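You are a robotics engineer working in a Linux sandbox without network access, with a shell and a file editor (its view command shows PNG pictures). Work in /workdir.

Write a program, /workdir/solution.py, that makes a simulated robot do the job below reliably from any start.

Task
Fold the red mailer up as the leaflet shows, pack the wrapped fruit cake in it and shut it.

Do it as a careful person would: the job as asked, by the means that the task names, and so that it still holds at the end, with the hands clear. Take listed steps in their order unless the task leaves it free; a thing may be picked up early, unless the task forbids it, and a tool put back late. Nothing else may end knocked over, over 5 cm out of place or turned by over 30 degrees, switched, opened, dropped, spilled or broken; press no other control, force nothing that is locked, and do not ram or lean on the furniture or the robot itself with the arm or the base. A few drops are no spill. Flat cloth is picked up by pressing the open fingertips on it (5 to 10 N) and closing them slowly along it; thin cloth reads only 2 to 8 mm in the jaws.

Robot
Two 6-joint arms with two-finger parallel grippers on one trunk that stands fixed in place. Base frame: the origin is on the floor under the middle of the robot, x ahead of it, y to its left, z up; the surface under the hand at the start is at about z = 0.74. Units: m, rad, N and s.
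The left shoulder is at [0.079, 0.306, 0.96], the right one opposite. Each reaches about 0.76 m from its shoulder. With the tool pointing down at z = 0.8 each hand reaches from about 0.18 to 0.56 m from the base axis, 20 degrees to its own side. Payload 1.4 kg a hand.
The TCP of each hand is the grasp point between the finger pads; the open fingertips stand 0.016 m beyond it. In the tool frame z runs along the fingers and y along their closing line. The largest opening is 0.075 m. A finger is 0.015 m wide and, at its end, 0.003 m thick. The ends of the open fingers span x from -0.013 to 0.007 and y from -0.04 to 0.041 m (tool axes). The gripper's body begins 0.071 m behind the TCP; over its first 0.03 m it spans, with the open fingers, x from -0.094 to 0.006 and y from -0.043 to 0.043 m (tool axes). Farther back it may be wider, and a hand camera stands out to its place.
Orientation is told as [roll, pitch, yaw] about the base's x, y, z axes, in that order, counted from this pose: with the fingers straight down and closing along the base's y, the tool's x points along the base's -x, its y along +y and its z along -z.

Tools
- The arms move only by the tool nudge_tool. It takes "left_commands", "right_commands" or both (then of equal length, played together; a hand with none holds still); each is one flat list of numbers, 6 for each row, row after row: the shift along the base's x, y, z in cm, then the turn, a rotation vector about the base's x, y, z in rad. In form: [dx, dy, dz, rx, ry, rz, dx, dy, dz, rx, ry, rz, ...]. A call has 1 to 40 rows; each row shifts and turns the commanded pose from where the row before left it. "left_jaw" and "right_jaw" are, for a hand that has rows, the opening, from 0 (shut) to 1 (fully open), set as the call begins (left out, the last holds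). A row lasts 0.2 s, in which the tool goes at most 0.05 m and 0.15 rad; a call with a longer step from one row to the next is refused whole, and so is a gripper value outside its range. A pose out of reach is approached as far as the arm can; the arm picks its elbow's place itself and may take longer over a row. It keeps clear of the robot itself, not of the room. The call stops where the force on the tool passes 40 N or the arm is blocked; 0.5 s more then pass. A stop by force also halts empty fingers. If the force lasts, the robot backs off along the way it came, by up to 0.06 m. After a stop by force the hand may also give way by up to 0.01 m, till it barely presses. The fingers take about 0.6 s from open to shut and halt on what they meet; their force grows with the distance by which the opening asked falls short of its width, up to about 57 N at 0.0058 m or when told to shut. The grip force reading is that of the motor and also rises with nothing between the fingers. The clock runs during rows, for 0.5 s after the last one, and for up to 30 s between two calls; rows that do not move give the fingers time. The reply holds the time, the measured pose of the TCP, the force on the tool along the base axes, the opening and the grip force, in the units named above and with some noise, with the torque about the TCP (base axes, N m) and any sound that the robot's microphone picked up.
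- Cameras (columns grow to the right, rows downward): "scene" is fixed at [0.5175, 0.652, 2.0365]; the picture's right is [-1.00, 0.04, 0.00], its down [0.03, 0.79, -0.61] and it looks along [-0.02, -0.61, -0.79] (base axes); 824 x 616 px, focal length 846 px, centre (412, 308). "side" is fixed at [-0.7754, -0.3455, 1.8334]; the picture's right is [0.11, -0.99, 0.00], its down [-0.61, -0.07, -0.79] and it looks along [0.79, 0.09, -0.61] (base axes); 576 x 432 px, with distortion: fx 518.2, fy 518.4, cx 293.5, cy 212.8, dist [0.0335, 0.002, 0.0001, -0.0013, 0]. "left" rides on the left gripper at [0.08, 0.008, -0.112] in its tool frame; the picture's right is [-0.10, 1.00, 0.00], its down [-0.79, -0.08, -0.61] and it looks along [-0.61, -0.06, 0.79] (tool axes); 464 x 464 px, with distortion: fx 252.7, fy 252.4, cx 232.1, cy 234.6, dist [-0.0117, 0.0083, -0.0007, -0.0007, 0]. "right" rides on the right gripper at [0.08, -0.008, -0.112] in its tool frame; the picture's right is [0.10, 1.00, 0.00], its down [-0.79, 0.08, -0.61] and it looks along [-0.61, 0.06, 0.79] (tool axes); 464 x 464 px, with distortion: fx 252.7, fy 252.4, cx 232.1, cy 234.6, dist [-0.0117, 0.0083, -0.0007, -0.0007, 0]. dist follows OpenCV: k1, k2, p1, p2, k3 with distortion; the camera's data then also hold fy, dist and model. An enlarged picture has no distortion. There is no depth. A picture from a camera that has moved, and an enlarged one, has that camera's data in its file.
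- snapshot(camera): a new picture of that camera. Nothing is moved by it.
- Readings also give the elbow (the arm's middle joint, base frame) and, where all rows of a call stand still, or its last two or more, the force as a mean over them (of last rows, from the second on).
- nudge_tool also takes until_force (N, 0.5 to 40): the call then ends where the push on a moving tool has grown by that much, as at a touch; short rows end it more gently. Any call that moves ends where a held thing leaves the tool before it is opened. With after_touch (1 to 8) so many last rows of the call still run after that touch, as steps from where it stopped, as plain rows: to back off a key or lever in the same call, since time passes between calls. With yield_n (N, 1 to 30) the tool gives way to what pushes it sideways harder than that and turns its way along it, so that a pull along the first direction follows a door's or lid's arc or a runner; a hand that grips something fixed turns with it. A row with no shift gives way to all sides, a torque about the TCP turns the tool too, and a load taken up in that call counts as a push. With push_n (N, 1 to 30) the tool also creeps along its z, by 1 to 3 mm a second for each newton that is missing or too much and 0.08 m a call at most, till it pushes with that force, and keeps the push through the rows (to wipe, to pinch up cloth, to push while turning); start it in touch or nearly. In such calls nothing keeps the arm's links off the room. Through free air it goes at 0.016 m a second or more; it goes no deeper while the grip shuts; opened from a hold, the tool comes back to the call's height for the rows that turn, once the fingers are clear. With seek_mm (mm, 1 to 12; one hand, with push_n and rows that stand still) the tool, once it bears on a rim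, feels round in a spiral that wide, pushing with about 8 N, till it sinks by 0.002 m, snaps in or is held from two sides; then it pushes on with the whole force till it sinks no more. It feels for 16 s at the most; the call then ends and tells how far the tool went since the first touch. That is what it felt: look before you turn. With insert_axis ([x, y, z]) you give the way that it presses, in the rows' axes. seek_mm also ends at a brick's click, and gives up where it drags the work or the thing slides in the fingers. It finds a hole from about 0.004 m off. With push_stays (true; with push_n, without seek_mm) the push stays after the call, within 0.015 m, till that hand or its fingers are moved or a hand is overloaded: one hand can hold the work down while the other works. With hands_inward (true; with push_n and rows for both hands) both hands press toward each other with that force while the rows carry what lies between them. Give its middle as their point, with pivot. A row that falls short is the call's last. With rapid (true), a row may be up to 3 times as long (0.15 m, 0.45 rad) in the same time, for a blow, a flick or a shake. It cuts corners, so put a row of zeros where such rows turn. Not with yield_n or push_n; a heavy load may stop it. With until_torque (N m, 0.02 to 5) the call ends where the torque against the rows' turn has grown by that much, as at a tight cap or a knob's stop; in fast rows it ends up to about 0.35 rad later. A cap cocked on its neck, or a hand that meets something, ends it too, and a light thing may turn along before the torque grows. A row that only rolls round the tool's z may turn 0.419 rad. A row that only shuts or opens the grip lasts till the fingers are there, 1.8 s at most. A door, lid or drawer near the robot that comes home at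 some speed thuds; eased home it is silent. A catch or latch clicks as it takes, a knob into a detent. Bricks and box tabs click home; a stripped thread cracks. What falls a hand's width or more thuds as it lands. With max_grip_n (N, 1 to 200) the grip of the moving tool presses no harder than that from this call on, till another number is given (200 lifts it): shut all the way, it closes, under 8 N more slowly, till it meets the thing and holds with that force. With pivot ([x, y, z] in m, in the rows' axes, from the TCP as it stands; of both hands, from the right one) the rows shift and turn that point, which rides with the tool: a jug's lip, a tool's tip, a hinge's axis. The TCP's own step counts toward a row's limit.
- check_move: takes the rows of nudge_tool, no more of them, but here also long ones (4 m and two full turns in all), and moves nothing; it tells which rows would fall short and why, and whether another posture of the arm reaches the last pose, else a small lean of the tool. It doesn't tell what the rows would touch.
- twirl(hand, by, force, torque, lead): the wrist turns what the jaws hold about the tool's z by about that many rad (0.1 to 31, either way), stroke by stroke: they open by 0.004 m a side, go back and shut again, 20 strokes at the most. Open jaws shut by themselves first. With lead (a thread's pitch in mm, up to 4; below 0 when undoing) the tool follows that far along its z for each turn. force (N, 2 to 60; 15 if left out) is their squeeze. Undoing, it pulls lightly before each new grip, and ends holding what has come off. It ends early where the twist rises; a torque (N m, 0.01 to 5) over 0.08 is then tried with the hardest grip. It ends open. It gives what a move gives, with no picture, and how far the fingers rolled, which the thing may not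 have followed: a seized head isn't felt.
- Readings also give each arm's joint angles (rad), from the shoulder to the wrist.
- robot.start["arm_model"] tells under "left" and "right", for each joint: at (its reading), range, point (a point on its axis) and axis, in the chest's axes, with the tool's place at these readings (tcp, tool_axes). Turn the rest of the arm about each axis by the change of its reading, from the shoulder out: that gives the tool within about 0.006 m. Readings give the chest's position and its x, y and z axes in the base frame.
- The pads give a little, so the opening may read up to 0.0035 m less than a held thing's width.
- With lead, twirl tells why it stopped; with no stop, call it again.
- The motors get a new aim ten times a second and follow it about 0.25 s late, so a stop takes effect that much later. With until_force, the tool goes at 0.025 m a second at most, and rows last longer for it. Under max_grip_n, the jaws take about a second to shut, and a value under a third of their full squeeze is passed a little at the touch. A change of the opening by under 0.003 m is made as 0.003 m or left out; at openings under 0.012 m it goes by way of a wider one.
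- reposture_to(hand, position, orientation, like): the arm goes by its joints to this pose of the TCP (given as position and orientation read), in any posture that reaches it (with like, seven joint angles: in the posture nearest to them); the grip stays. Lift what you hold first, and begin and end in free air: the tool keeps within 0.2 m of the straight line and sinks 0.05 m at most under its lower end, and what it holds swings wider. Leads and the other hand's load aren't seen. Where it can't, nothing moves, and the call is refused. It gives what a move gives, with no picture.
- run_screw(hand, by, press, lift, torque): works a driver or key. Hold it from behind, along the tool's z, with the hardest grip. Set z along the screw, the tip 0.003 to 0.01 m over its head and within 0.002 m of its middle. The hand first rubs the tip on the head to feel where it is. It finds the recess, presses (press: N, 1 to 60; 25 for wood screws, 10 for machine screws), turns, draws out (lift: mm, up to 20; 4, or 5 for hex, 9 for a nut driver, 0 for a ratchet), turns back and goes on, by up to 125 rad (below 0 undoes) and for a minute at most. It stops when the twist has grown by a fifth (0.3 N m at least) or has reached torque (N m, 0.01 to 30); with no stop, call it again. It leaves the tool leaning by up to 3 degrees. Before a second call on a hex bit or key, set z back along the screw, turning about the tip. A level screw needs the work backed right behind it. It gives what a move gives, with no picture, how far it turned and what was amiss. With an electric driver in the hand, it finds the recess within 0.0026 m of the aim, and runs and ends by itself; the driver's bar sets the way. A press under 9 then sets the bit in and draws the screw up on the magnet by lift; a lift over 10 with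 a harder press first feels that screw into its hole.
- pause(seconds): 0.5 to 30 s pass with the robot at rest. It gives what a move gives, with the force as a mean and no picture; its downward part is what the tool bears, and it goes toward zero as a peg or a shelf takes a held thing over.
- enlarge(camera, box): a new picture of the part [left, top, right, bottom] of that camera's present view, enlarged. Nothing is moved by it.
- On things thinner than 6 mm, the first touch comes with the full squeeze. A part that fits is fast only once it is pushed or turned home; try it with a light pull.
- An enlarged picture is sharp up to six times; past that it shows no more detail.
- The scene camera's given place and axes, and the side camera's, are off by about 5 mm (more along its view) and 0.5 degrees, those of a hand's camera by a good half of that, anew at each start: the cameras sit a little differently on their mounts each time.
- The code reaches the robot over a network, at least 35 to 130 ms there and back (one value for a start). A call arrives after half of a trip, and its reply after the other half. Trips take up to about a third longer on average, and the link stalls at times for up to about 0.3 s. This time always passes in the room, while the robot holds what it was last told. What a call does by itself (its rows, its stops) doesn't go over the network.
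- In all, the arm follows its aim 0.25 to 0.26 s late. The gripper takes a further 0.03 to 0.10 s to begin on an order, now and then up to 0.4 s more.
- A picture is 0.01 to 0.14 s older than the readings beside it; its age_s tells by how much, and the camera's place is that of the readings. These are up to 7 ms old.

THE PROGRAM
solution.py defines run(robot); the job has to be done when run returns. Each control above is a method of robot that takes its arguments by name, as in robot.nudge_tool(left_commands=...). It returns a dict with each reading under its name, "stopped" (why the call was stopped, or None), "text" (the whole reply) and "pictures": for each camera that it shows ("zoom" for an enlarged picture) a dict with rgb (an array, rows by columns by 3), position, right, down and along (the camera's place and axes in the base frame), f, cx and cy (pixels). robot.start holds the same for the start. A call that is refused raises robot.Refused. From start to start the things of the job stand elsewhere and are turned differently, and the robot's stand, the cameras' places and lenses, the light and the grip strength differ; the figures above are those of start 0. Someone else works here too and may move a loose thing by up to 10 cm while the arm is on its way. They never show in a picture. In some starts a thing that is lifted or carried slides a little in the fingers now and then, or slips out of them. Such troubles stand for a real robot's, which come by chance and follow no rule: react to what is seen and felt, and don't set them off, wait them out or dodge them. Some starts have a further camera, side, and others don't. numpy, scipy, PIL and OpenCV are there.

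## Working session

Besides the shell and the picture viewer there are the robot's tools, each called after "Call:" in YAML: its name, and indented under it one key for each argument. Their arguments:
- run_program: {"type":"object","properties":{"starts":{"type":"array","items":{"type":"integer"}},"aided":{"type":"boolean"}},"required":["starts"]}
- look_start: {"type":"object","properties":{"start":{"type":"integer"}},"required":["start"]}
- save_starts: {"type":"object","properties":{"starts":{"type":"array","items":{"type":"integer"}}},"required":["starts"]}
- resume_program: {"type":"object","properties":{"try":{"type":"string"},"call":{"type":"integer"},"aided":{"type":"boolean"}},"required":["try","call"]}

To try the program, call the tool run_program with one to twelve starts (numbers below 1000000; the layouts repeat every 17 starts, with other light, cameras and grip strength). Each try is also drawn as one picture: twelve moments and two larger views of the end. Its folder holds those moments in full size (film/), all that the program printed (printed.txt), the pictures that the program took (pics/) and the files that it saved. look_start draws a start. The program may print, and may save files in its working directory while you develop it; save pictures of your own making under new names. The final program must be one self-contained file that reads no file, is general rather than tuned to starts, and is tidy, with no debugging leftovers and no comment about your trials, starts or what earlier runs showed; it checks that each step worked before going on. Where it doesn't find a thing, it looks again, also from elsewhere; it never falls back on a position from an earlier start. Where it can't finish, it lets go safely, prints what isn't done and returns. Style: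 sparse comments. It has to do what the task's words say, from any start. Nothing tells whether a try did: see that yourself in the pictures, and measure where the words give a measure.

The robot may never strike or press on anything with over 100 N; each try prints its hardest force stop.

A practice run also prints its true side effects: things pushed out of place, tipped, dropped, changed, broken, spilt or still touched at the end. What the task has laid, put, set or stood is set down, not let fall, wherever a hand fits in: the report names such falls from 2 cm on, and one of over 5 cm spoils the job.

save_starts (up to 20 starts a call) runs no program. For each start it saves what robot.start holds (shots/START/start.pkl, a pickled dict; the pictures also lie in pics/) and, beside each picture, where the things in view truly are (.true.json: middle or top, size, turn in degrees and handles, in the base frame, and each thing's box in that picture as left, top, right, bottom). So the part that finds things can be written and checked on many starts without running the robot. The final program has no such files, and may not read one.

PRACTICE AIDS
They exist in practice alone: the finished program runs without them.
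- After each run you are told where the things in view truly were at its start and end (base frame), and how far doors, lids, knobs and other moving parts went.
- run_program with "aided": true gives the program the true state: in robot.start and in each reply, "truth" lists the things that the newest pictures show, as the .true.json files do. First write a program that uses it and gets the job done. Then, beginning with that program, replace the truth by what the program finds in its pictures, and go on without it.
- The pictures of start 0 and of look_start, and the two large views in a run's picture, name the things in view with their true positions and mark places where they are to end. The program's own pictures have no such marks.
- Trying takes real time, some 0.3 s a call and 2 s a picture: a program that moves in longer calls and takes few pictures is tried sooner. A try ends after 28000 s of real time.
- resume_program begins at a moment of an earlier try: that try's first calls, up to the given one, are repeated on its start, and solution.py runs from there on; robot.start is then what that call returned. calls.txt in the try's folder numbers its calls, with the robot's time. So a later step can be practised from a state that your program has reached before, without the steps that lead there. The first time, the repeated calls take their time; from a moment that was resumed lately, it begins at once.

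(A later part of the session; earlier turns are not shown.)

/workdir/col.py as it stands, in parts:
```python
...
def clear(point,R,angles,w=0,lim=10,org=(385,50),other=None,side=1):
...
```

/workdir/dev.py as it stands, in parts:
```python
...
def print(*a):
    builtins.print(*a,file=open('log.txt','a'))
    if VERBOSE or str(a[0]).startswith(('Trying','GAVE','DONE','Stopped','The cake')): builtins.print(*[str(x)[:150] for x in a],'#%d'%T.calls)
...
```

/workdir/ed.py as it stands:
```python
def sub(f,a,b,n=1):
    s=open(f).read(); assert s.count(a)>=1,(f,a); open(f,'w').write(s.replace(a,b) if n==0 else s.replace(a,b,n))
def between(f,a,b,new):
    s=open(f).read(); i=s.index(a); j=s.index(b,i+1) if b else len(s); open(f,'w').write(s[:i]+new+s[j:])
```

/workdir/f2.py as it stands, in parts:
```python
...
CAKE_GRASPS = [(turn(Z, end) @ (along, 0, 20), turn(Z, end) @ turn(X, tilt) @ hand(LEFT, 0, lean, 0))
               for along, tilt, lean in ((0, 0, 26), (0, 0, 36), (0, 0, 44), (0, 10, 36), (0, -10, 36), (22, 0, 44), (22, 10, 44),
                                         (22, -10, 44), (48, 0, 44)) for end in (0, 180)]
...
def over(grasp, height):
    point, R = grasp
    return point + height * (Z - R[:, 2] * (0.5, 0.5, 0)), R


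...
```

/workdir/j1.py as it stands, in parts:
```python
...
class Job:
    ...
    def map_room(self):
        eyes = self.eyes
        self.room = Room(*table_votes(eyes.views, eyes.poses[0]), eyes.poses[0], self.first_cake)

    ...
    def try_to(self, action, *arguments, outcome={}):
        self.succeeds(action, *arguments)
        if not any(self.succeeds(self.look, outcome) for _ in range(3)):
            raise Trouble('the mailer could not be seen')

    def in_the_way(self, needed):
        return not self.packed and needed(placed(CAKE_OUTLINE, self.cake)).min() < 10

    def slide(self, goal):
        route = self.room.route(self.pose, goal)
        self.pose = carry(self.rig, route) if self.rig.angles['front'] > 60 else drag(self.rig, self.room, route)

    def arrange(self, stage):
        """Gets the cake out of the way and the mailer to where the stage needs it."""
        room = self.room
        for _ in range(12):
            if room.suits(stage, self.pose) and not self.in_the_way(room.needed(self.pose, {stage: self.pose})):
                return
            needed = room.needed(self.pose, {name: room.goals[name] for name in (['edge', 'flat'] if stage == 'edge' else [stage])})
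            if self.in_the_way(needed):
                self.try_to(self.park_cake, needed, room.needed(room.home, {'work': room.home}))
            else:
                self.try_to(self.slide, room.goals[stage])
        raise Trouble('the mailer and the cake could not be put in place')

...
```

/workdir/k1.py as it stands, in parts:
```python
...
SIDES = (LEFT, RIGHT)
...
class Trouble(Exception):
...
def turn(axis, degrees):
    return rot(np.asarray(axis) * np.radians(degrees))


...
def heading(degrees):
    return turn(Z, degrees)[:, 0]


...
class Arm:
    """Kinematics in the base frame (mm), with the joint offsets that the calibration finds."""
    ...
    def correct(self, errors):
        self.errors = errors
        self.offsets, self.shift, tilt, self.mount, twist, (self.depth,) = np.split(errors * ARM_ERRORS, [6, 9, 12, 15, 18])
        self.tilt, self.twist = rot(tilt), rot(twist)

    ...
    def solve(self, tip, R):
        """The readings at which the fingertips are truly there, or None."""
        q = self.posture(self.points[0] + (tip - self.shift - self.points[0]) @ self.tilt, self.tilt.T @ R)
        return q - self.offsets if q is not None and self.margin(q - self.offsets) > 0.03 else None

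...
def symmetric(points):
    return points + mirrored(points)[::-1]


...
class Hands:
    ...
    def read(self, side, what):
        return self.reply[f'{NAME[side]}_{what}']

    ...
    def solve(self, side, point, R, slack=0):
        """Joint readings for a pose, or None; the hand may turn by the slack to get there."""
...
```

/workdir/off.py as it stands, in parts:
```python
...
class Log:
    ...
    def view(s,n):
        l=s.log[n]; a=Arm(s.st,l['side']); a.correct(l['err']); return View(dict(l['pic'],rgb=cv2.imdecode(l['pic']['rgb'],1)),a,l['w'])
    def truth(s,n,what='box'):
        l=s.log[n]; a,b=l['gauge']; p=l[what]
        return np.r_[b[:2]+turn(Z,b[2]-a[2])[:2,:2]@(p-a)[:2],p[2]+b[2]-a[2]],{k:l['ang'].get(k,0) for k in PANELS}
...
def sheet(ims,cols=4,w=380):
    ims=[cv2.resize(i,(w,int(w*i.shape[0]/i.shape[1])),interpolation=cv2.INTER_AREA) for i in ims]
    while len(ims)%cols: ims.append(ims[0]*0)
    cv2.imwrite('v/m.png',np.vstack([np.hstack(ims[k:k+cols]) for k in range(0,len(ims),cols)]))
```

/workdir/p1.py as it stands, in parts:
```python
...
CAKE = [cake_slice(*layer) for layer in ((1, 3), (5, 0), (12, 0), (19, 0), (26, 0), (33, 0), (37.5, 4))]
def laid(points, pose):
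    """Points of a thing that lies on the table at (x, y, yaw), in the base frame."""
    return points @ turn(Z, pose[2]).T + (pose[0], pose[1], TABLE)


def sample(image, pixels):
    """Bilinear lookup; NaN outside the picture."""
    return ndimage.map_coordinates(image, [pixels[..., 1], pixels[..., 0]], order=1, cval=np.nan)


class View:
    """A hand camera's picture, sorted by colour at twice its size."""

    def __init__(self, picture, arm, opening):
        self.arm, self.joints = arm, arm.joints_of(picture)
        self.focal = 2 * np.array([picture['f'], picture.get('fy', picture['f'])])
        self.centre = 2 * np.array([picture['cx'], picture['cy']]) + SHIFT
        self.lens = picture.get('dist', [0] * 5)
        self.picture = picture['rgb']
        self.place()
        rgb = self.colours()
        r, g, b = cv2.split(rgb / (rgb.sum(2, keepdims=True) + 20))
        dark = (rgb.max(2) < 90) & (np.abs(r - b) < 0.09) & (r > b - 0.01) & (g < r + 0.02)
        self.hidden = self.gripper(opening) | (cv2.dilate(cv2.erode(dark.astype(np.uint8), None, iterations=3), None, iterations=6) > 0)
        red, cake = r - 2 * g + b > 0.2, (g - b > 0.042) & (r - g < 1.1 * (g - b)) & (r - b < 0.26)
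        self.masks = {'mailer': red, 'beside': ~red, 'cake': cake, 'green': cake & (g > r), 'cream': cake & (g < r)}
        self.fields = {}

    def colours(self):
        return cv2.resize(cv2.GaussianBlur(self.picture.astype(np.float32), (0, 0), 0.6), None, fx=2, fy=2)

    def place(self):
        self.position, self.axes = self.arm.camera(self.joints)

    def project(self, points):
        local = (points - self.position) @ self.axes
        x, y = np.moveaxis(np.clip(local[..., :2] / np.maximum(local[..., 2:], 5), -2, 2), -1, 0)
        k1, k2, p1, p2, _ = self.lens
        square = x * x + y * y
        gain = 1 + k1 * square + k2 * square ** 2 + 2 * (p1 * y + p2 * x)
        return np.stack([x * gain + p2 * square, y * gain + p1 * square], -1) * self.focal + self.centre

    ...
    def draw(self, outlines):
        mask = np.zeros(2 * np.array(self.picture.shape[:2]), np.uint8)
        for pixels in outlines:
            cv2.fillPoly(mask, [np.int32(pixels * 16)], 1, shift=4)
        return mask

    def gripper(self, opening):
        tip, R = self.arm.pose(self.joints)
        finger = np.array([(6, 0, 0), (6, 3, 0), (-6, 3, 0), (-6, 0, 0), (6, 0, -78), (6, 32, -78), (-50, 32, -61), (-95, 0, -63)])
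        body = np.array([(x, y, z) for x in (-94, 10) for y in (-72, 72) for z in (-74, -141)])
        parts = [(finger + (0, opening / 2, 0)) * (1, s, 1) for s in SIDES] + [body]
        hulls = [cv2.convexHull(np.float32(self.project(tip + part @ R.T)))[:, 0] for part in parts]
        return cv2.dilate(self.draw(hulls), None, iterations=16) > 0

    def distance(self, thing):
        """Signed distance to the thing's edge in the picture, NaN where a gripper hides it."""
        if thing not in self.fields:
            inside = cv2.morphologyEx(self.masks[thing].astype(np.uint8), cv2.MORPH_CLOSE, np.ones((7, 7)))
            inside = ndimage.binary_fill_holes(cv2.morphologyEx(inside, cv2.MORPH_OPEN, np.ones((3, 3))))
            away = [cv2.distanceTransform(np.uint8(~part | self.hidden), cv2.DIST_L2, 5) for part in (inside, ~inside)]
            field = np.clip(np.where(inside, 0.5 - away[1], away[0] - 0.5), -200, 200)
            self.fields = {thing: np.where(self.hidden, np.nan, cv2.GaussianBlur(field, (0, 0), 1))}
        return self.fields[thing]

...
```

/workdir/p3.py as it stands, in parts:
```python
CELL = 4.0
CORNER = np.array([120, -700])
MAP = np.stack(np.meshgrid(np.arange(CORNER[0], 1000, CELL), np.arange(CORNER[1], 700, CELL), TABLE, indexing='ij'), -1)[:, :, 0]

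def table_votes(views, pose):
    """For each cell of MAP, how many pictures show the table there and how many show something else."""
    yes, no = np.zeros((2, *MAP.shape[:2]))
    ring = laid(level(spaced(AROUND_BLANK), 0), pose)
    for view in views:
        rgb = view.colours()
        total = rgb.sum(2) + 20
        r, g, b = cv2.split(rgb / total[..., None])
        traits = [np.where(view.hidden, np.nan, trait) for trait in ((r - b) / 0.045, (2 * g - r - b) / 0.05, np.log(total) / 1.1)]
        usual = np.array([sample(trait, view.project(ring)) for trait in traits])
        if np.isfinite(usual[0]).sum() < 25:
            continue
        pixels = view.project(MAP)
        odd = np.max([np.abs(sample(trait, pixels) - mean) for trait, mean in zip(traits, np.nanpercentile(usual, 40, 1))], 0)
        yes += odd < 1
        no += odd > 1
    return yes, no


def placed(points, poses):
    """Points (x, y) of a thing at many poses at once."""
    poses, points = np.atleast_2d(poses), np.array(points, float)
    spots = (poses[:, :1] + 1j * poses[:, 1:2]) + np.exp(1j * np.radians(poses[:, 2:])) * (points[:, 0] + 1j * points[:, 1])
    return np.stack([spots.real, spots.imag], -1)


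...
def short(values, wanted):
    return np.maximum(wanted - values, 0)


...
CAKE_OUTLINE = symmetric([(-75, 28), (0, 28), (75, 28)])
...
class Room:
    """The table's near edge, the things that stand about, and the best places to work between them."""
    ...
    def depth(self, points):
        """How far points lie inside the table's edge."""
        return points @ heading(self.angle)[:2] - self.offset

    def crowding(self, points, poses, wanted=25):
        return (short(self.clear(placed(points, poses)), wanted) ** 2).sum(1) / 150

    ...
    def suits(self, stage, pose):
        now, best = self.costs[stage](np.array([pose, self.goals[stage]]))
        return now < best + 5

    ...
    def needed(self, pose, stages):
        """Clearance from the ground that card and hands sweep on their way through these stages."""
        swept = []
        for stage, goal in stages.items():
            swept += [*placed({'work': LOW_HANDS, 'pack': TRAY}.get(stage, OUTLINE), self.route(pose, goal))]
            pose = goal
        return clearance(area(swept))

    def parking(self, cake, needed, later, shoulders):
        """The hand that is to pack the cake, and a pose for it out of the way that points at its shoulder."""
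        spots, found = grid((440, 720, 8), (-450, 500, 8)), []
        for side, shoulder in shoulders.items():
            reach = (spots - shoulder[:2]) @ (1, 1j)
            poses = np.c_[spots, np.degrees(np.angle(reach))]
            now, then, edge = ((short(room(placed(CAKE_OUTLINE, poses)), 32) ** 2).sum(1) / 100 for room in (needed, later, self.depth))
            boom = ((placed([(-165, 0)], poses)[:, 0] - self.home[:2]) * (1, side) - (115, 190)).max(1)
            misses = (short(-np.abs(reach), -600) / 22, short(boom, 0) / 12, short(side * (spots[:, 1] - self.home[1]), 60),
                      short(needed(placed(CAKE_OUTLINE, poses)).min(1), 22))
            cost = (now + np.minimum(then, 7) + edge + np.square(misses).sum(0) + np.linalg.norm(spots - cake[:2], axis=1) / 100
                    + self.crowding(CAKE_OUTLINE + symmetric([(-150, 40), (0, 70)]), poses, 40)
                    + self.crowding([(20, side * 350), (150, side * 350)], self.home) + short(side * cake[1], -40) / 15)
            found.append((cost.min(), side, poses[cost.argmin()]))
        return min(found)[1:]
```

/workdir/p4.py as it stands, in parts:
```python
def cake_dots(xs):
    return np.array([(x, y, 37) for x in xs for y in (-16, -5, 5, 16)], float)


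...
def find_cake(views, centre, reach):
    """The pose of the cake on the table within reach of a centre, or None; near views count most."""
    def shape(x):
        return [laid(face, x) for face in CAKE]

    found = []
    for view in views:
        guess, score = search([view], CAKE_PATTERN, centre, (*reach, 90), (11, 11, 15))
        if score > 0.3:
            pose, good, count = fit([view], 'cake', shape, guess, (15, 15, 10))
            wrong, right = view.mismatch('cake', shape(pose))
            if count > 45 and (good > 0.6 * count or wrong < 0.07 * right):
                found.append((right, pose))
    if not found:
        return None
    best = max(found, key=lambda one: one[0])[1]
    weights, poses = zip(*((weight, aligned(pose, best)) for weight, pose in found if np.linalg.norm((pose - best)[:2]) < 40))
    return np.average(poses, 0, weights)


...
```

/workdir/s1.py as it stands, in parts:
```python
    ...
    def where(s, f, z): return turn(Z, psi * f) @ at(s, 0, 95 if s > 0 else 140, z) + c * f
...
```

View /workdir/v/m.png

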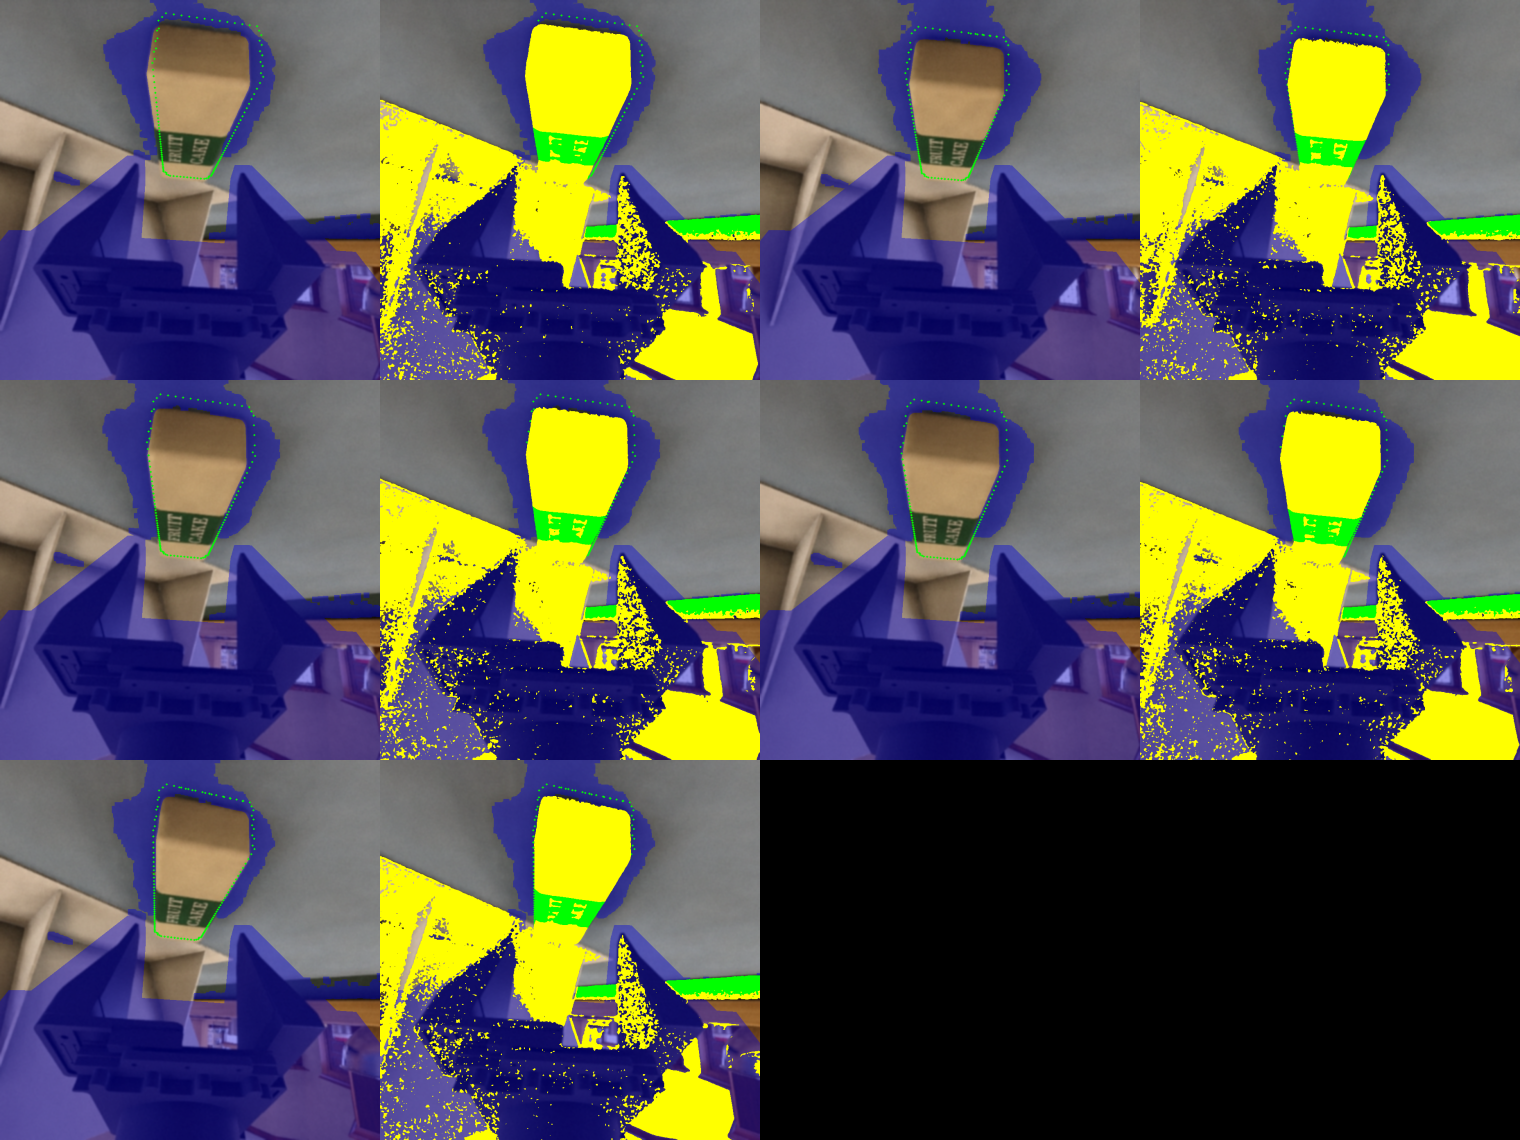

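```bash
cd /workdir && cat > t35.py <<'E'
exec(open('off.py').read())
np.set_printoptions(precision=0)
def wb(rgb,hid):
    px=rgb[::6,::6][~hid[::6,::6]]; c=px/(px.sum(1,keepdims=True)+1)
    g=px[(np.abs(c-1/3).max(1)<0.045)&(px.sum(1)>200)]
    m=np.median(g/g.sum(1,keepdims=True),0); return m*3,np.median(g.sum(1)),len(g)/len(px)
for r in sorted(glob.glob('runs/07[6-9]_*/log.pkl')):
    try: L=Log(r.split('/')[1]+'/../'+r.split('/')[1][:0]) if 0 else None
    except Exception: pass
    st,log,marks=pickle.load(open(r,'rb')); L=Log.__new__(Log); L.st,L.log,L.marks=st,log,marks
    seen=set()
    for m in marks:
        if m[0]!='cake' or len(m[1])!=1: continue
        n=m[1][0]
        if log[n]['gauge'] is None or log[n]['side'] in seen: continue
        seen.add(log[n]['side']); v=L.view(n); t=L.truth(n,'cake')[0]; rgb=v.colours(); w,b,f=wb(rgb,v.gripper(75)); rgb=rgb/w
        o=[]
        end=np.sign((v.position[:2]-t[:2])@heading(t[2])[:2])
        for P in (cake_dots(end*np.array([42,50,58,64])),cake_dots((-18,-13,13,18)),np.array([(end*75,y,z) for y in(-15,-5,5,15) for z in (10,18,26)],float),np.array([(x,s*37,0) for x in range(-70,71,10) for s in (1,-1)],float)):
            p=v.project(laid(P,t)); c=np.array([sample(rgb[...,k],p) for k in range(3)]).T; c=c[np.isfinite(c[:,0])]
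            if len(c)==0: o.append('-'); continue
            s=c.sum(1); ch=c/(s[:,None]+20); q=50 if len(o)<3 else 85
            if len(o)==3: k=s<b*0.8; ch,s=ch[k],s[k]
            o.append('%4.0f %4.0f %.2f |'%(np.percentile(ch[:,0]-ch[:,1],q)*1000,np.percentile(ch[:,1]-ch[:,2],q)*1000,np.median(s)/b) if len(s) else '-')
        print(r[5:16].ljust(12),'%2d'%log[n]['side'],np.round((w-1)*100),'%.0f %.2f |'%(b,f),*o)
E
python3 t35.py
```

```text
076_start0/   1 [ 1.  0. -2.] 359 0.62 |   66   95 1.46 |  -92  150 0.65 |   71   93 0.91 |    1  153 0.64 |
076_start11   1 [-10.   0.   9.] 403 0.72 |   68   91 1.31 |  -30  103 0.74 |   58   78 0.98 |   28  109 0.52 |
076_start12   1 [ 1.  0. -1.] 331 0.51 |   74   99 1.28 |  -66  140 0.68 |   83  100 0.97 |    5   12 0.55 |
076_start4/  -1 [-3.  3. -0.] 407 0.54 |   67   88 1.44 |  -25  125 0.74 |   82   95 1.02 |    2  142 0.77 |
076_start5/   1 [-4.  0.  4.] 430 0.73 |   67   94 1.35 | -108  163 0.47 |   59   88 1.14 |  -10  162 0.64 |
077_start11   1 [-9.  0.  9.] 456 0.71 |   66   90 1.31 |  -54  111 0.68 |   57   77 0.98 |   17  100 0.66 |
077_start13   1 [-1.  0.  0.] 366 0.69 |   69   98 1.46 |  -42  120 0.62 |   77  102 0.91 |    0  154 0.56 |
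077_start4/  -1 [-3.  3.  0.] 397 0.51 |   69   94 1.30 |  -54  112 0.66 |   50   64 1.19 |    4  140 0.30 |
077_start9/   1 [-2.  3. -1.] 380 0.71 |   69   96 1.36 |  -37  112 0.68 |   60   88 1.09 |   -3  100 0.65 |
078_start0/   1 [ 2. -0. -2.] 353 0.60 |   65   94 1.47 |  -88  138 0.67 |   78  103 0.91 |    3  189 0.57 |
078_start11   1 [-10.   0.   9.] 457 0.72 |   68   91 1.30 |  -16  108 0.73 |   58   78 0.98 |   61  101 0.67 |
078_start12   1 [ 0.  0. -0.] 411 0.59 |   74  103 1.18 |  -77  150 0.51 |   86  104 0.79 |    3  158 0.28 |
078_start12  -1 [ 1. -1. -1.] 459 0.41 |   73  101 1.17 |  -79  143 0.49 |   51   61 0.83 |  131  153 0.65 |
078_start13   1 [-1.  0.  1.] 370 0.69 |   67   97 1.45 |  -53  127 0.67 |   76  102 0.85 |    2  156 0.54 |
078_start4/  -1 [-3.  3.  0.] 394 0.52 |   68   94 1.32 |  -57  110 0.67 |   55   68 1.19 |    4  140 0.28 |
078_start4/   1 [ 0.  2. -2.] 364 0.58 |   65   88 1.51 | -143  178 0.52 |   82  101 0.95 |    5  177 0.50 |
078_start7/  -1 [-3.  1.  2.] 418 0.55 |   66   92 1.42 |  -29  104 0.72 |   77   99 0.90 |   11   76 0.68 |
079_start1/   1 [ 4. -0. -4.] 364 0.48 |   62   92 1.53 |  -53  132 0.58 |   82  105 1.00 |   39   58 0.49 |
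079_start10   1 [ 0.  2. -2.] 342 0.63 |   68   96 1.43 | -115  180 0.51 |   83  111 0.88 |    6  199 0.54 |
079_start3/   1 [-2. -0.  2.] 432 0.87 |   67   93 1.34 |   -9  105 0.78 |   59   88 1.05 |    4   10 0.52 |
079_start3/  -1 [-0.  0.  0.] 369 0.56 |   73   99 1.36 |   27  101 0.98 |  130  103 0.76 |  432   50 0.62 |
079_start6/   1 [-1.  2. -1.] 419 0.69 |   83  109 1.08 |  -99  174 0.44 |   80  111 0.76 |   38  105 0.73 |
079_start8/   1 [-3. -1.  4.] 390 0.75 |   64   88 1.36 |  -23   85 0.88 |   57   88 1.18 |   -3  143 0.56 |
079_start9/   1 [-2.  3. -1.] 377 0.71 |   71   97 1.36 |  -32  113 0.72 |   61   87 1.10 |   -9   95 0.65 |
```

```bash
cd /workdir && cat > t36.py <<'E'
exec(open('off.py').read())
H=[];F=[]
for r in sorted(glob.glob('runs/07[6-9]_*/log.pkl'))[int(sys.argv[1])::2]:
    st,log,marks=pickle.load(open(r,'rb')); L=Log.__new__(Log); L.st,L.log,L.marks=st,log,marks; seen=set(); o=[]
    for m in marks:
        if m[0]!='cake' or min(m[1])<0 or log[m[1][0]]['gauge'] is None: continue
        t=L.truth(m[1][0],'cake')[0]; key=(len(m[1]),log[m[1][0]]['side'],tuple(np.round(t/6)),tuple(m[3]))
        if (key in seen and len(m[1])>1) or len(o)>13 or (np.abs(t-m[2])[:2]>np.array(m[3])+10).any(): continue
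        seen.add(key)
        p=find_cake([L.view(n) for n in m[1]],m[2],m[3])
        if p is None: o.append('%d:-(%d)'%(len(m[1]),m[1][0])+('' if m[4] is None else '!')); continue
        e=np.r_[(np.r_[(p-t)[:2],0]@turn(Z,t[2]))[:2],((p-t)[2]+90)%180-90]; (H if len(m[1])==1 else F).append(e)
        o.append('%d:%.0f/%.0f/%.0f'%(len(m[1]),*np.abs(e)))
    print(r[5:16].ljust(12),*o)
print('hover',np.sqrt(np.mean(np.square(H),0)),'far',np.sqrt(np.mean(np.square(F),0)))
E
cat > e3.py <<'E'
exec(open('ed.py').read())
between('p1.py',"        r, g, b = cv2.split(rgb / (rgb.sum","        self.fields = {}",'''        r, g, b = shares(rgb)
        dark = (rgb.max(2) < 90) & (np.abs(r - b) < 0.09) & (r > b - 0.01) & (g < r + 0.02)
        red, self.fingers = r - 2 * g + b > 0.2, self.gripper(opening)
        self.hidden = self.fingers | (cv2.dilate(cv2.erode(np.uint8(dark), None, iterations=3), None, iterations=6) > 0)
        r, g, b = shares(rgb / cast(rgb))
        cake = (g - b > 0.06) & (r - g < 1.3 * (g - b)) & (r - b < 0.26)
        self.masks = {'mailer': red, 'beside': ~red, 'cake': cake, 'green': cake & (g > r), 'cream': cake & (g < r)}
''')
sub('p1.py','''class View:''','''def shares(rgb):
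    return cv2.split(rgb / (rgb.sum(2, keepdims=True) + 20))


def cast(rgb):
    """The tint that camera and light give to the grey table."""
    pixels, tint = rgb[:400:8, ::8].reshape(-1, 3), np.ones(3, np.float32)
    tints = pixels[pixels.sum(1) > 200] / pixels[pixels.sum(1) > 200].mean(1, keepdims=True)
    for width in (0.15, 0.07):
        tint = np.median(np.vstack([tint, tints[np.abs(tints - tint).max(1) < width]]), 0)
    return tint


class View:''')
sub('p1.py','''            away = [cv2.distanceTransform(np.uint8(~part | self.hidden), cv2.DIST_L2, 5) for part in (inside, ~inside)]''','''            hidden = self.hidden if thing == 'mailer' else self.fingers
            away = [cv2.distanceTransform(np.uint8(~part | hidden), cv2.DIST_L2, 5) for part in (inside, ~inside)]''')
sub('p1.py','np.where(self.hidden, np.nan, cv2.GaussianBlur(field','np.where(hidden, np.nan, cv2.GaussianBlur(field')
sub('p4.py','wrong < 0.07 * right','wrong < 0.15 * right')
E
(python3 t36.py 0 > /tmp/a0 & python3 t36.py 1 > /tmp/a1; wait); tail -qn1 /tmp/a0 /tmp/a1; python3 e3.py; (python3 t36.py 0 > /tmp/b0 & python3 t36.py 1 > /tmp/b1; wait); cat /tmp/b0 /tmp/b1
```

```text
hover [3.9 3.4 0.8] far [4.3 4.6 1.1]
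hover [5.  2.3 0.7] far [2.  3.5 1.7]
076_start0/  1:6/0/0 4:3/5/0
076_start12  2:4/3/0 4:5/4/0 2:5/0/1 4:5/1/1 1:0/3/1 1:0/3/1 1:1/2/1 1:1/3/1 1:0/3/1 1:0/3/1 1:0/3/1 1:0/3/1 1:1/2/1 1:0/3/1
076_start5/  2:-(14) 4:11/7/0 7:6/5/0 4:4/14/0 2:-(31) 4:9/1/0 7:7/2/0 4:3/12/1 1:4/4/0 1:4/1/0 4:10/11/1 4:3/9/1 1:2/2/1 2:1/5/0
077_start11  1:4/2/1 6:7/2/5
077_start4/  1:2/5/0 1:1/6/0 2:0/1/0 6:0/1/0 1:4/0/0
078_start0/  1:1/1/0 6:2/4/1 6:0/5/0 1:2/1/0 1:3/2/0 6:0/0/1
078_start12  1:1/5/0 1:3/6/0 2:2/0/0 6:2/0/0 1:1/3/0 1:1/2/0 2:1/2/0 6:1/1/0 1:1/5/0 1:2/5/0 2:2/0/0 6:1/0/0 1:5/2/0 1:3/4/0
078_start4/  1:1/5/0 1:1/5/0 2:1/0/0 6:1/0/0 1:3/1/0 6:1/1/0 1:3/2/0 6:2/2/0 6:1/4/0 1:5/0/0 1:5/1/0 6:0/1/0
079_start1/  1:1/0/0 6:5/9/1 6:0/5/0 1:7/2/0 2:1/1/1 1:6/1/0 1:6/1/0 4:0/3/0 1:6/0/0 1:6/1/0 1:5/1/0 6:1/2/0 1:6/1/0
079_start3/  1:4/0/0 1:4/2/0 6:6/4/0 1:4/1/0 1:3/2/0 6:4/3/1 1:10/4/0 1:9/7/0 6:2/1/0 1:5/2/0 1:6/4/0 2:3/1/0 6:3/2/1 6:1/4/0
079_start8/  1:0/1/0 6:2/3/1 6:1/1/1 1:0/2/1 6:2/0/1
hover [3.9 3.  0.4] far [3.9 4.5 1. ]
076_start11  1:5/1/1 4:-(15)! 1:5/1/1 1:4/2/1 4:1/2/1
076_start4/  2:0/4/0 4:1/4/1 1:8/5/1 1:8/5/1 1:8/5/1 1:7/5/1 1:7/5/1 1:8/5/1 1:8/5/1 1:7/5/1 1:7/5/1 1:8/5/1 1:8/5/1
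076_start7/  4:1/3/0
077_start13  1:2/1/1 6:1/4/1
077_start9/  1:6/1/1 6:-(15)
078_start11  1:5/2/1 6:-(15) 6:0/2/0 1:1/1/0 1:0/0/0 6:1/0/0
078_start13  1:4/1/1 6:0/3/1 6:2/0/1 1:4/1/0 1:4/1/0 6:0/4/1 1:2/1/0 2:1/3/2 6:2/1/2 1:2/1/0 1:2/1/0 6:1/1/0
078_start7/  1:5/0/0 1:4/1/0 2:1/4/0 6:1/3/0 1:5/1/0 1:6/0/0 1:6/1/0 6:1/1/1 1:4/0/0 2:1/1/0 1:4/1/1 1:4/0/0 1:5/0/1 1:4/0/0
079_start10  1:2/0/0 6:0/4/0 6:2/1/1 1:1/1/0 1:1/0/0 6:1/1/1
079_start6/  1:1/2/0 2:1/1/0 6:1/0/1 1:3/1/0 1:3/2/0 6:4/3/0 6:1/4/0 1:6/2/0 6:1/2/1
079_start9/  1:6/1/1 6:-(15) 6:1/3/2 1:0/1/0 6:1/0/1
hover [5.2 2.6 0.7] far [1.3 2.7 0.8]
```

```bash
cd /workdir && cat > t37.py <<'E'
exec(open('off.py').read())
def room_of(S):
    r=Room.__new__(Room); r.__dict__.update(S['room']); F=np.float32(S['field'])
    r.clear=lambda points: ndimage.map_coordinates(F,np.moveaxis(points-CORNER,-1,0)/CELL,order=1,mode='nearest')
    r.costs={'edge':r.edge_cost,'flat':r.work_cost,'work':r.work_cost}; return r,F
ims=[]
for run in sys.argv[1:]:
    L=Log(run); S=[m[2] for m in L.marks if m[0]=='state'][0]; r,F=room_of(S)
    need=r.needed(S['pose'],{k:r.goals[k] for k in ('edge','flat')}); lat=r.needed(r.home,{'work':r.home})
    sh={s:Arm(L.st,s).points[0] for s in SIDES}
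    im=np.zeros((*F.shape,3),'u1')+200; im[lat(MAP[...,:2])<0]=(200,230,170); im[need(MAP[...,:2])<0]=(160,160,250); im[F<0]=60; im[r.depth(MAP[...,:2])<0]//=2
    im=cv2.resize(im,None,fx=2,fy=2,interpolation=0)
    def poly(P,c): cv2.polylines(im,[np.int32((P-CORNER)[:,::-1]/2)],True,c,1)
    poly(placed(CAKE_OUTLINE,S['cake'])[0],(0,0,0))
    for s in SIDES:
        g=r.parking(S['cake'],need,lat,{s:sh[s]})[1]; poly(placed(CAKE_OUTLINE,g)[0],(0,120,0)); print(run,s,g,end=' ')
    print(r.parking(S['cake'],need,lat,sh)[0],r.home)
    ims.append(im[::-1,::-1])
sheet(ims,3,520)
E
python3 t37.py 079_start3 078_start7 079_start1 079_start9 078_start4 078_start12; head -8 runs/079_start3/log.txt | cut -c1-150
```

```text
079_start3 1 [640.  246.   -5.3] 079_start3 -1 [ 696.  -338.    -3.4] 1 [398. -45.   4.]
078_start7 1 [640.  190.  -10.7] 078_start7 -1 [ 712.  -194.     9.2] -1 [392. -24.   0.]
079_start1 1 [664.  142.  -14.7] 079_start1 -1 [ 704.  -434.   -11.8] 1 [401. -78.   0.]
079_start9 1 [664.  126.  -16.1] 079_start9 -1 [ 712.  -386.    -7.5] 1 [395. -54.   0.]
078_start4 1 [672.  158.  -13.1] 078_start4 -1 [ 712. -450.  -13.] 1 [ 413. -108.    2.]
078_start12 1 [696.  246.   -4.9] 078_start12 -1 [ 640. -290.    1.] -1 [425.  57.  -4.]
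cal 3/6 [355.8 -137.2 -72.7] true [ 341. -158.  -76.] rms 0.43
cal 6/11 [355.5 -140.2 -73.1] true [ 341. -158.  -76.] rms 0.95
   cake [636 146 -64][0.5 1.8 -2.0]
room -42.5 205 [377 -57 -26] [398 -45 4] [398 -45 4]
> park_cake #30 t49
   cake [673 57 -63][1.4 -1.7 -0.4]
   cake [675 56 -63][3.4 -2.5 -0.6]
   TROUBLE shifted stopped in row 4 (left hand): the held thing left the tool; the commanded pose is now the measured one l[-37 3 37] e[0 0 0] F[1 -1 
```

View /workdir/v/m.png

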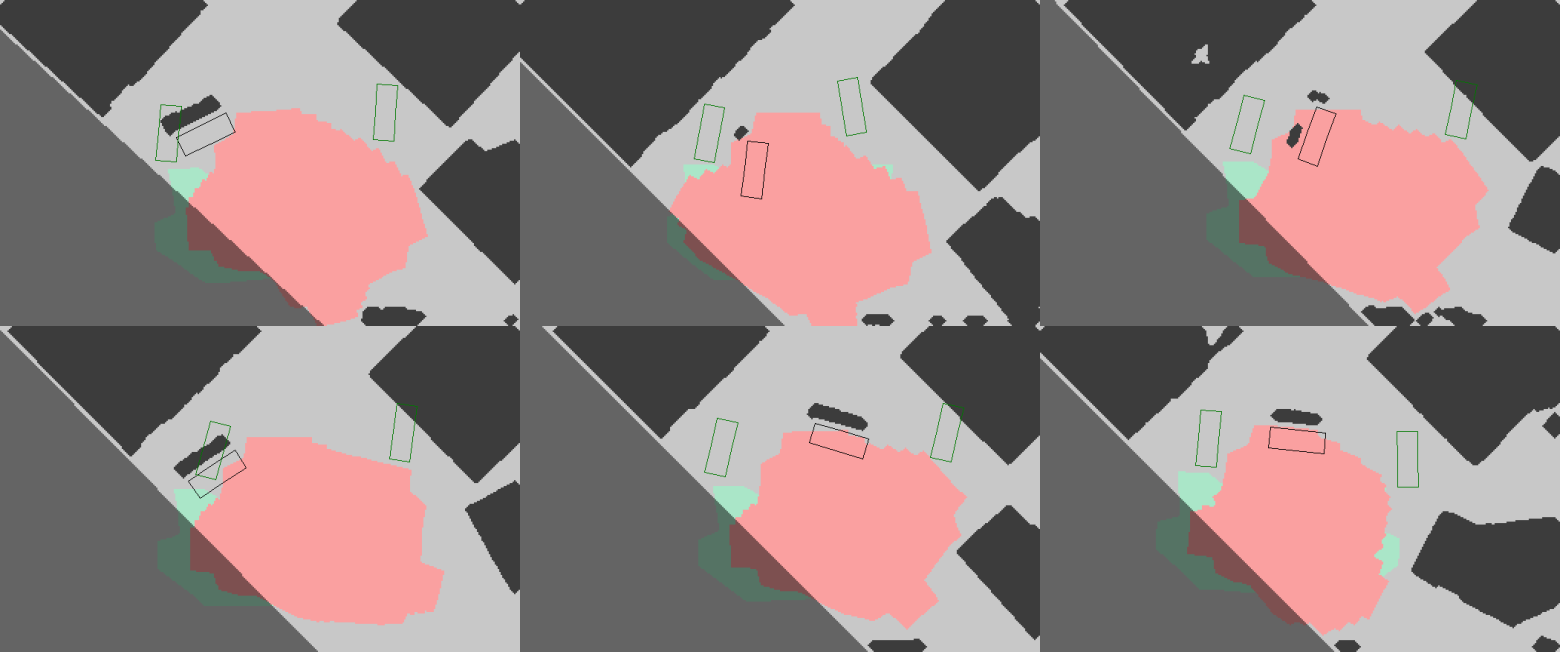

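```bash
cd /workdir && cat > e4.py <<'E'
exec(open('ed.py').read())
sub('p3.py',"def table_votes(views, pose):","def table_votes(views, pose, cake):")
between('p3.py',"        total = rgb.sum(2) + 20","        usual =",'''        r, g, b = shares(rgb)
        hidden = view.hidden | (cv2.dilate(view.draw([view.project(laid(face, cake)) for face in CAKE]), None, iterations=12) > 0)
        traits = [np.where(hidden, np.nan, trait) for trait in ((r - b) / 0.045, (2 * g - r - b) / 0.05, np.log(rgb.sum(2) + 20) / 1.1)]
''')
sub('j1.py',"""        eyes = self.eyes
        self.room = Room(*table_votes(eyes.views, eyes.poses[0]), eyes.poses[0], self.first_cake)""","""        things = self.eyes.poses[0], self.first_cake
        self.room = Room(*table_votes(self.eyes.views, *things), *things)""")
E
python3 e4.py; cat > t38.py <<'E'
exec(open('off.py').read())
ims=[]
for run in sys.argv[1:]:
    L=Log(run); S=[m[2] for m in L.marks if m[0]=='state'][0]; ns=[n for n in L.cakes[0][1] if n>=0]; V=[]
    for n in ns:
        v=L.view(n); v.arm.correct(S['err'][L.log[n]['side']]); v.place(); V.append(v)
    cake=L.cakes[0][4]; r=Room(*table_votes(V,S['pose'],cake),S['pose'],cake); F=r.clear(MAP[...,:2])
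    need=r.needed(S['pose'],{k:r.goals[k] for k in ('edge','flat')}); lat=r.needed(r.home,{'work':r.home})
    sh={s:Arm(L.st,s).points[0] for s in SIDES}
    im=np.zeros((*F.shape,3),'u1')+200; im[lat(MAP[...,:2])<0]=(200,230,170); im[need(MAP[...,:2])<0]=(160,160,250); im[F<0]=60; im[r.depth(MAP[...,:2])<0]//=2
    im=cv2.resize(im,None,fx=2,fy=2,interpolation=0)
    def poly(P,c): cv2.polylines(im,[np.int32((P-CORNER)[:,::-1]/2)],True,c,1)
    poly(placed(CAKE_OUTLINE,cake)[0],(0,0,0)); s,g=r.parking(cake,need,lat,sh); poly(placed(CAKE_OUTLINE,g)[0],(0,120,0)); print(run,s,g,r.home,r.angle,'%.0f'%r.offset)
    ims.append(im[::-1,::-1])
sheet(ims,4,400)
E
python3 t38.py 079_start3 078_start7 079_start1 079_start9 078_start4 078_start12 079_start6 079_start8 079_start10 078_start11 078_start13 078_start0
```

```text
079_start3 1 [656.  158.  -13.4] [404. -39.   2.] -42.5 206
078_start7 -1 [ 712.  -194.     9.2] [392. -24.   0.] -45.0 96
079_start1 1 [664.  142.  -14.7] [401. -81.   0.] -46.0 217
079_start9 1 [656.  134.  -15.6] [395. -54.   0.] -45.0 199
078_start4 1 [672.  158.  -13.1] [ 416. -108.    2.] -45.0 254
078_start12 -1 [ 640. -290.    1.] [434.  51.   4.] -45.0 153
079_start6 1 [656.  190.  -10.5] [392.  -6.   0.] -46.5 152
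079_start8 1 [656.  190.  -10.5] [392.  -3.   0.] -45.0 159
079_start10 1 [664.  174.  -11.8] [398. -66.   0.] -46.0 206
078_start11 1 [664.  270.   -2.8] [392. -15.   0.] -2.0 311
078_start13 1 [592.  350.    5.4] [392.   9.   0.] -41.5 111
078_start0 1 [664.  190.  -10.3] [395. -60.   0.] -45.0 203
```

View /workdir/v/m.png

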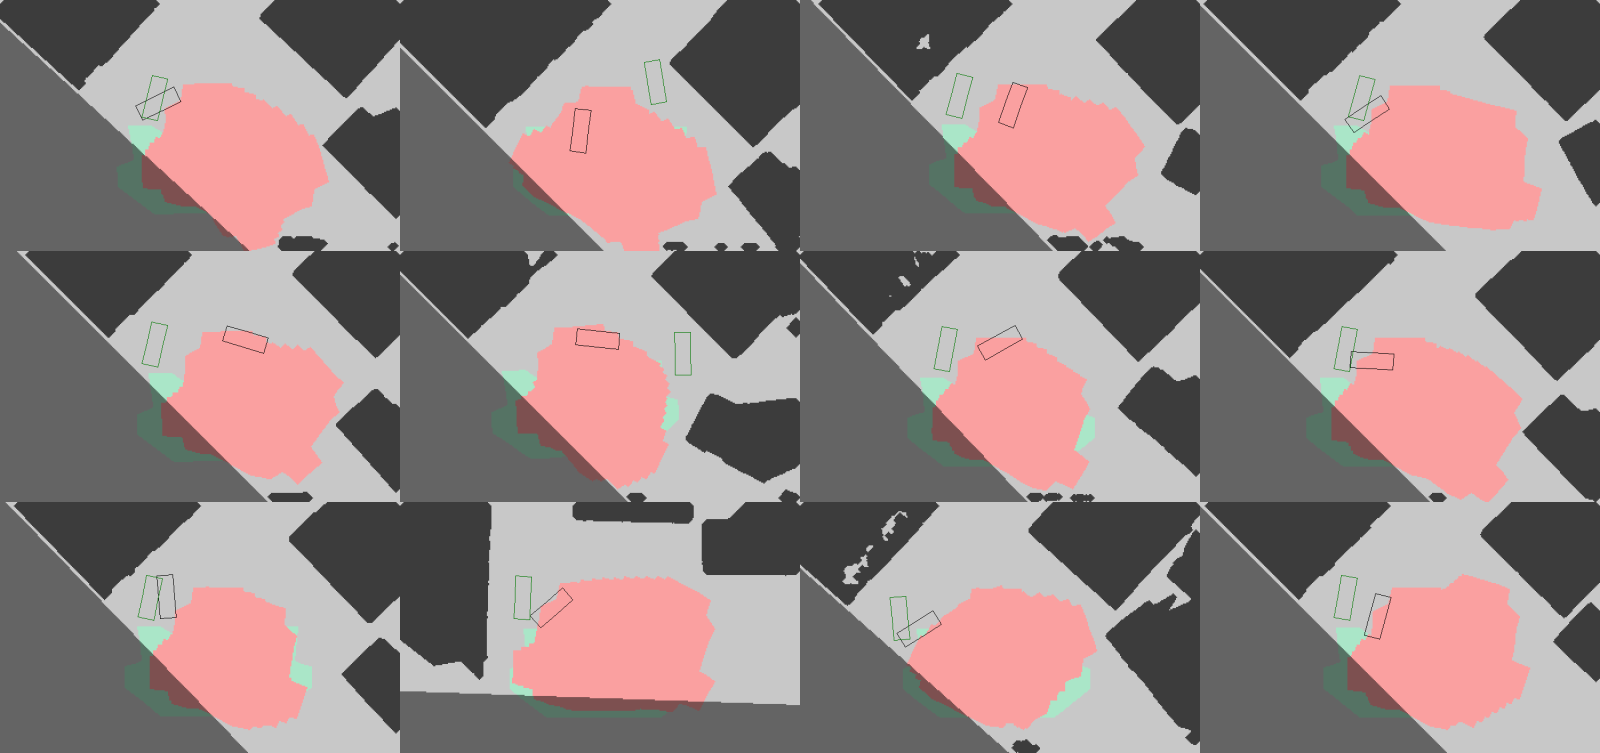

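```bash
cd /workdir && cat > t39.py <<'E'
src=open('t38.py').read(); exec(open('off.py').read())
p3=open('p3.py').read().replace("            found.append((cost.min()","            k=cost.argmin(); print(side,poses[k],'now %.1f then %.1f edge %.1f'%(now[k],then[k],edge[k]),np.square(misses)[:,k],'crowd %.1f'%self.crowding(CAKE_OUTLINE + symmetric([(-150, 40), (0, 70)]), poses, 40)[k],self.crowding([(20, side * 350), (150, side * 350)], self.home),'%.1f'%cost[k])\n            found.append((cost.min()")
exec(p3); exec(src.replace("exec(open('off.py').read())",""))
E
python3 t39.py 078_start7 079_start1 078_start12 078_start4
cat > t40.py <<'E'
exec(open('off.py').read())
for run in sys.argv[1:]:
    L=Log(run); S=[m[2] for m in L.marks if m[0]=='state'][0]; o=[]
    for s in SIDES:
        a=Arm(L.st,s); a.correct(S['err'][s])
        for g in (0,2,4):
            p,R=CAKE_GRASPS[g+1]
            ok=[r for r in range(500,720,4) if all(a.solve(a.points[0]*(1,1,0)+(r+6,0,740)+q,R) is not None for q in (p,over((p,R),12)[0],over((p,R),45)[0]))]
            o.append(max(ok,default=0))
    print(run,o,a.points[0])
E
python3 t40.py 078_start7 079_start1 078_start12 078_start4 079_start3 079_start6
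```

```text
1 [664.  190.  -10.3] now 0.7 then 0.0 edge 0.0 [0.4 0.  0.  0. ] crowd 22.5 [0.] 25.4
-1 [ 712.  -194.     9.2] now 1.0 then 0.0 edge 0.0 [7.6 0.  0.  0. ] crowd 1.7 [0.] 15.3
078_start7 -1 [ 712.  -194.     9.2] [392. -24.   0.] -45.0 96
1 [664.  142.  -14.7] now 0.0 then 0.6 edge 0.0 [1.2 0.  0.  0. ] crowd 0.0 [0.] 4.1
-1 [ 704.  -434.   -11.8] now 1.5 then 0.0 edge 0.0 [6.9 0.  0.  5.5] crowd 82.4 [0.] 100.3
079_start1 1 [664.  142.  -14.7] [401. -81.   0.] -46.0 217
1 [680.  270.   -2.8] now 0.0 then 0.2 edge 0.0 [0.9 0.  0.  0. ] crowd 0.0 [0.] 3.7
-1 [ 640. -290.    1.] now 0.2 then 0.0 edge 0.0 [0. 0. 0. 0.] crowd 0.0 [0.] 3.2
078_start12 -1 [ 640. -290.    1.] [434.  51.   4.] -45.0 153
1 [672.  158.  -13.1] now 0.0 then 0.5 edge 0.0 [1.6 0.  0.  0. ] crowd 0.0 [0.] 13.4
-1 [ 712. -450.  -13.] now 9.4 then 0.0 edge 0.0 [  9.8   0.    0.  429.5] crowd 40.8 [0.] 492.4
078_start4 1 [672.  158.  -13.1] [ 416. -108.    2.] -45.0 254
078_start7 [596, 640, 672, 596, 640, 672] [  59.8 -300.   919. ]
079_start1 [596, 640, 672, 596, 640, 672] [  60.  -300.   919.2]
078_start12 [596, 640, 672, 596, 640, 672] [  60.  -299.9  919. ]
078_start4 [596, 640, 672, 596, 640, 672] [  60.  -300.   918.8]
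079_start3 [596, 640, 672, 596, 640, 672] [  59.9 -300.   918.8]
079_start6 [596, 640, 672, 596, 640, 672] [  60. -300.  919.]
```

```bash
cd /workdir && cat > e5.py <<'E'
exec(open('ed.py').read())
sub('p3.py',"""            misses = (short(-np.abs(reach), -600) / 22, short(boom, 0) / 12, short(side * (spots[:, 1] - self.home[1]), 60),
                      short(needed(placed(CAKE_OUTLINE, poses)).min(1), 22))
""","""            misses = (short(600, np.abs(reach)) / 22, short(632, np.abs(reach)), short(boom, 0) / 12,
                      short(side * (spots[:, 1] - self.home[1]), 60), short(needed(placed(CAKE_OUTLINE, poses)).min(1), 22) / 2)
""")
between('j1.py',"    def in_the_way","    def slide",'''    def in_the_way(self, needed, margin):
        return not self.packed and needed(placed(CAKE_OUTLINE, self.cake)).min() < margin

''')
between('j1.py',"        room = self.room\n        for _ in range(12)","        raise Trouble('the mailer and the cake",'''        room, margin = self.room, 12
        for _ in range(12):
            if room.suits(stage, self.pose) and not self.in_the_way(room.needed(self.pose, {stage: self.pose}), margin):
                return
            needed = room.needed(self.pose, {name: room.goals[name] for name in (['edge', 'flat'] if stage == 'edge' else [stage])})
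            if self.in_the_way(needed, margin):
                self.try_to(self.park_cake, needed, room.needed(room.home, {'work': room.home}))
                margin -= 5
            else:
                self.try_to(self.slide, room.goals[stage])
''')
E
python3 e5.py; python3 t39.py 078_start7; grep -B5 -A3 TROUBLE runs/079_start10/log.txt | cut -c1-250; grep -h -o -E "^   [a-z ]+ [lr]\[.*\([lr] F\[[-0-9 ]*\]\)" runs/079_*/log.txt | sed -E 's/^ +([a-z ]+) [lr]\[.*\(/\1 (/' | sort | tr '\n' ';'
```

```text
1 [656.  190.  -10.5] now 2.0 then 0.5 edge 0.0 [0.1 0.  0.  0.  4.2] crowd 14.8 [0.] 23.2
-1 [ 680.  -242.     5.3] now 1.0 then 0.0 edge 0.0 [1.1 0.  0.  0.  0. ] crowd 16.2 [0.] 23.6
078_start7 1 [656.  190.  -10.5] [392. -24.   0.] -45.0 96
look #123 bad 0.000 [368 -92 -25] err [1.1 -0.2 0.0]
   cake [650 178 -9][-1.6 -1.7 2.8]
> fold_front_wall 1 156 #123 t192
   touch r[20 14 2] e[0 -1 1] F[0 -2 3] w0.0
   press r[19 12 -2] e[-1 -3 -4] F[0 -3 23] w0.0
   TROUBLE edge stopped in row 8 (right hand): the force on the tool passed its limit at 40 N (the readings are from after the stop); the commanded pose is now the measured one l[-127 82 -18] e[0 0 0] F[0 -1 0] w0.0
Trying again: stopped in row 8 (right hand): the force on the tool passed its limit at 40 N (the readings are from after the stop); the commanded pose is now the measured one
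look #146 bad 0.000 [368 -92 -25] err [1.2 0.0 -0.0] fr=-2(0) Lfe=1(0) Rfe=1(0)
   cake [648 178 -11][-3.1 -2.4 1.1]
eased (l F[-4 3 27]);eased (r F[-3 -2 27]);
```

```bash
cd /workdir && for f in runs/07[6-9]_*/log.txt; do awk -v f=$f '/^> roll_side/{on=1;n=0;c="";s=$3} on&&/^   slide/{n++} on&&/^   (slide|again|squeeze|open|up|press|touch|close) .*click/{c=c" "$1 n":"gsub(/click/,"")} on&&/^look/{on=0; printf "%s %s slides=%d%s | ", substr(f,6,11),s,n,c} END{print ""}' $f; done | grep -v '^$'; grep -h -E "^look" runs/07[89]_*/log.txt | awk '{print $4}' | sort -n | tail -5
```

```text
076_start5/ 1 slides=2 again1:2 | 076_start5/ -1 slides=1 squeeze0:2 | 
078_start0/ 1 slides=2 slide2:2 | 078_start0/ -1 slides=2 slide2:2 | 
078_start12 1 slides=1 slide1:2 | 078_start12 -1 slides=3 again2:2 | 
078_start13 1 slides=2 slide2:2 | 078_start13 -1 slides=3 | 
078_start4/ 1 slides=1 again0:2 | 078_start4/ -1 slides=1 slide1:2 | 
079_start1/ 1 slides=2 open1:2 | 079_start1/ -1 slides=1 slide1:2 | 
079_start10 1 slides=1 again0:2 | 079_start10 -1 slides=1 slide1:2 | 
079_start3/ 1 slides=2 slide2:2 | 079_start3/ -1 slides=1 slide1:2 | 
079_start6/ 1 slides=2 slide2:2 | 079_start6/ -1 slides=3 slide3:2 | 
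079_start8/ 1 slides=2 open1:2 | 079_start8/ -1 slides=1 again0:2 | 
079_start9/ 1 slides=3 open2:2 | 079_start9/ -1 slides=3 slide3:2 | 
0.018
0.020
0.020
0.028
0.032
```

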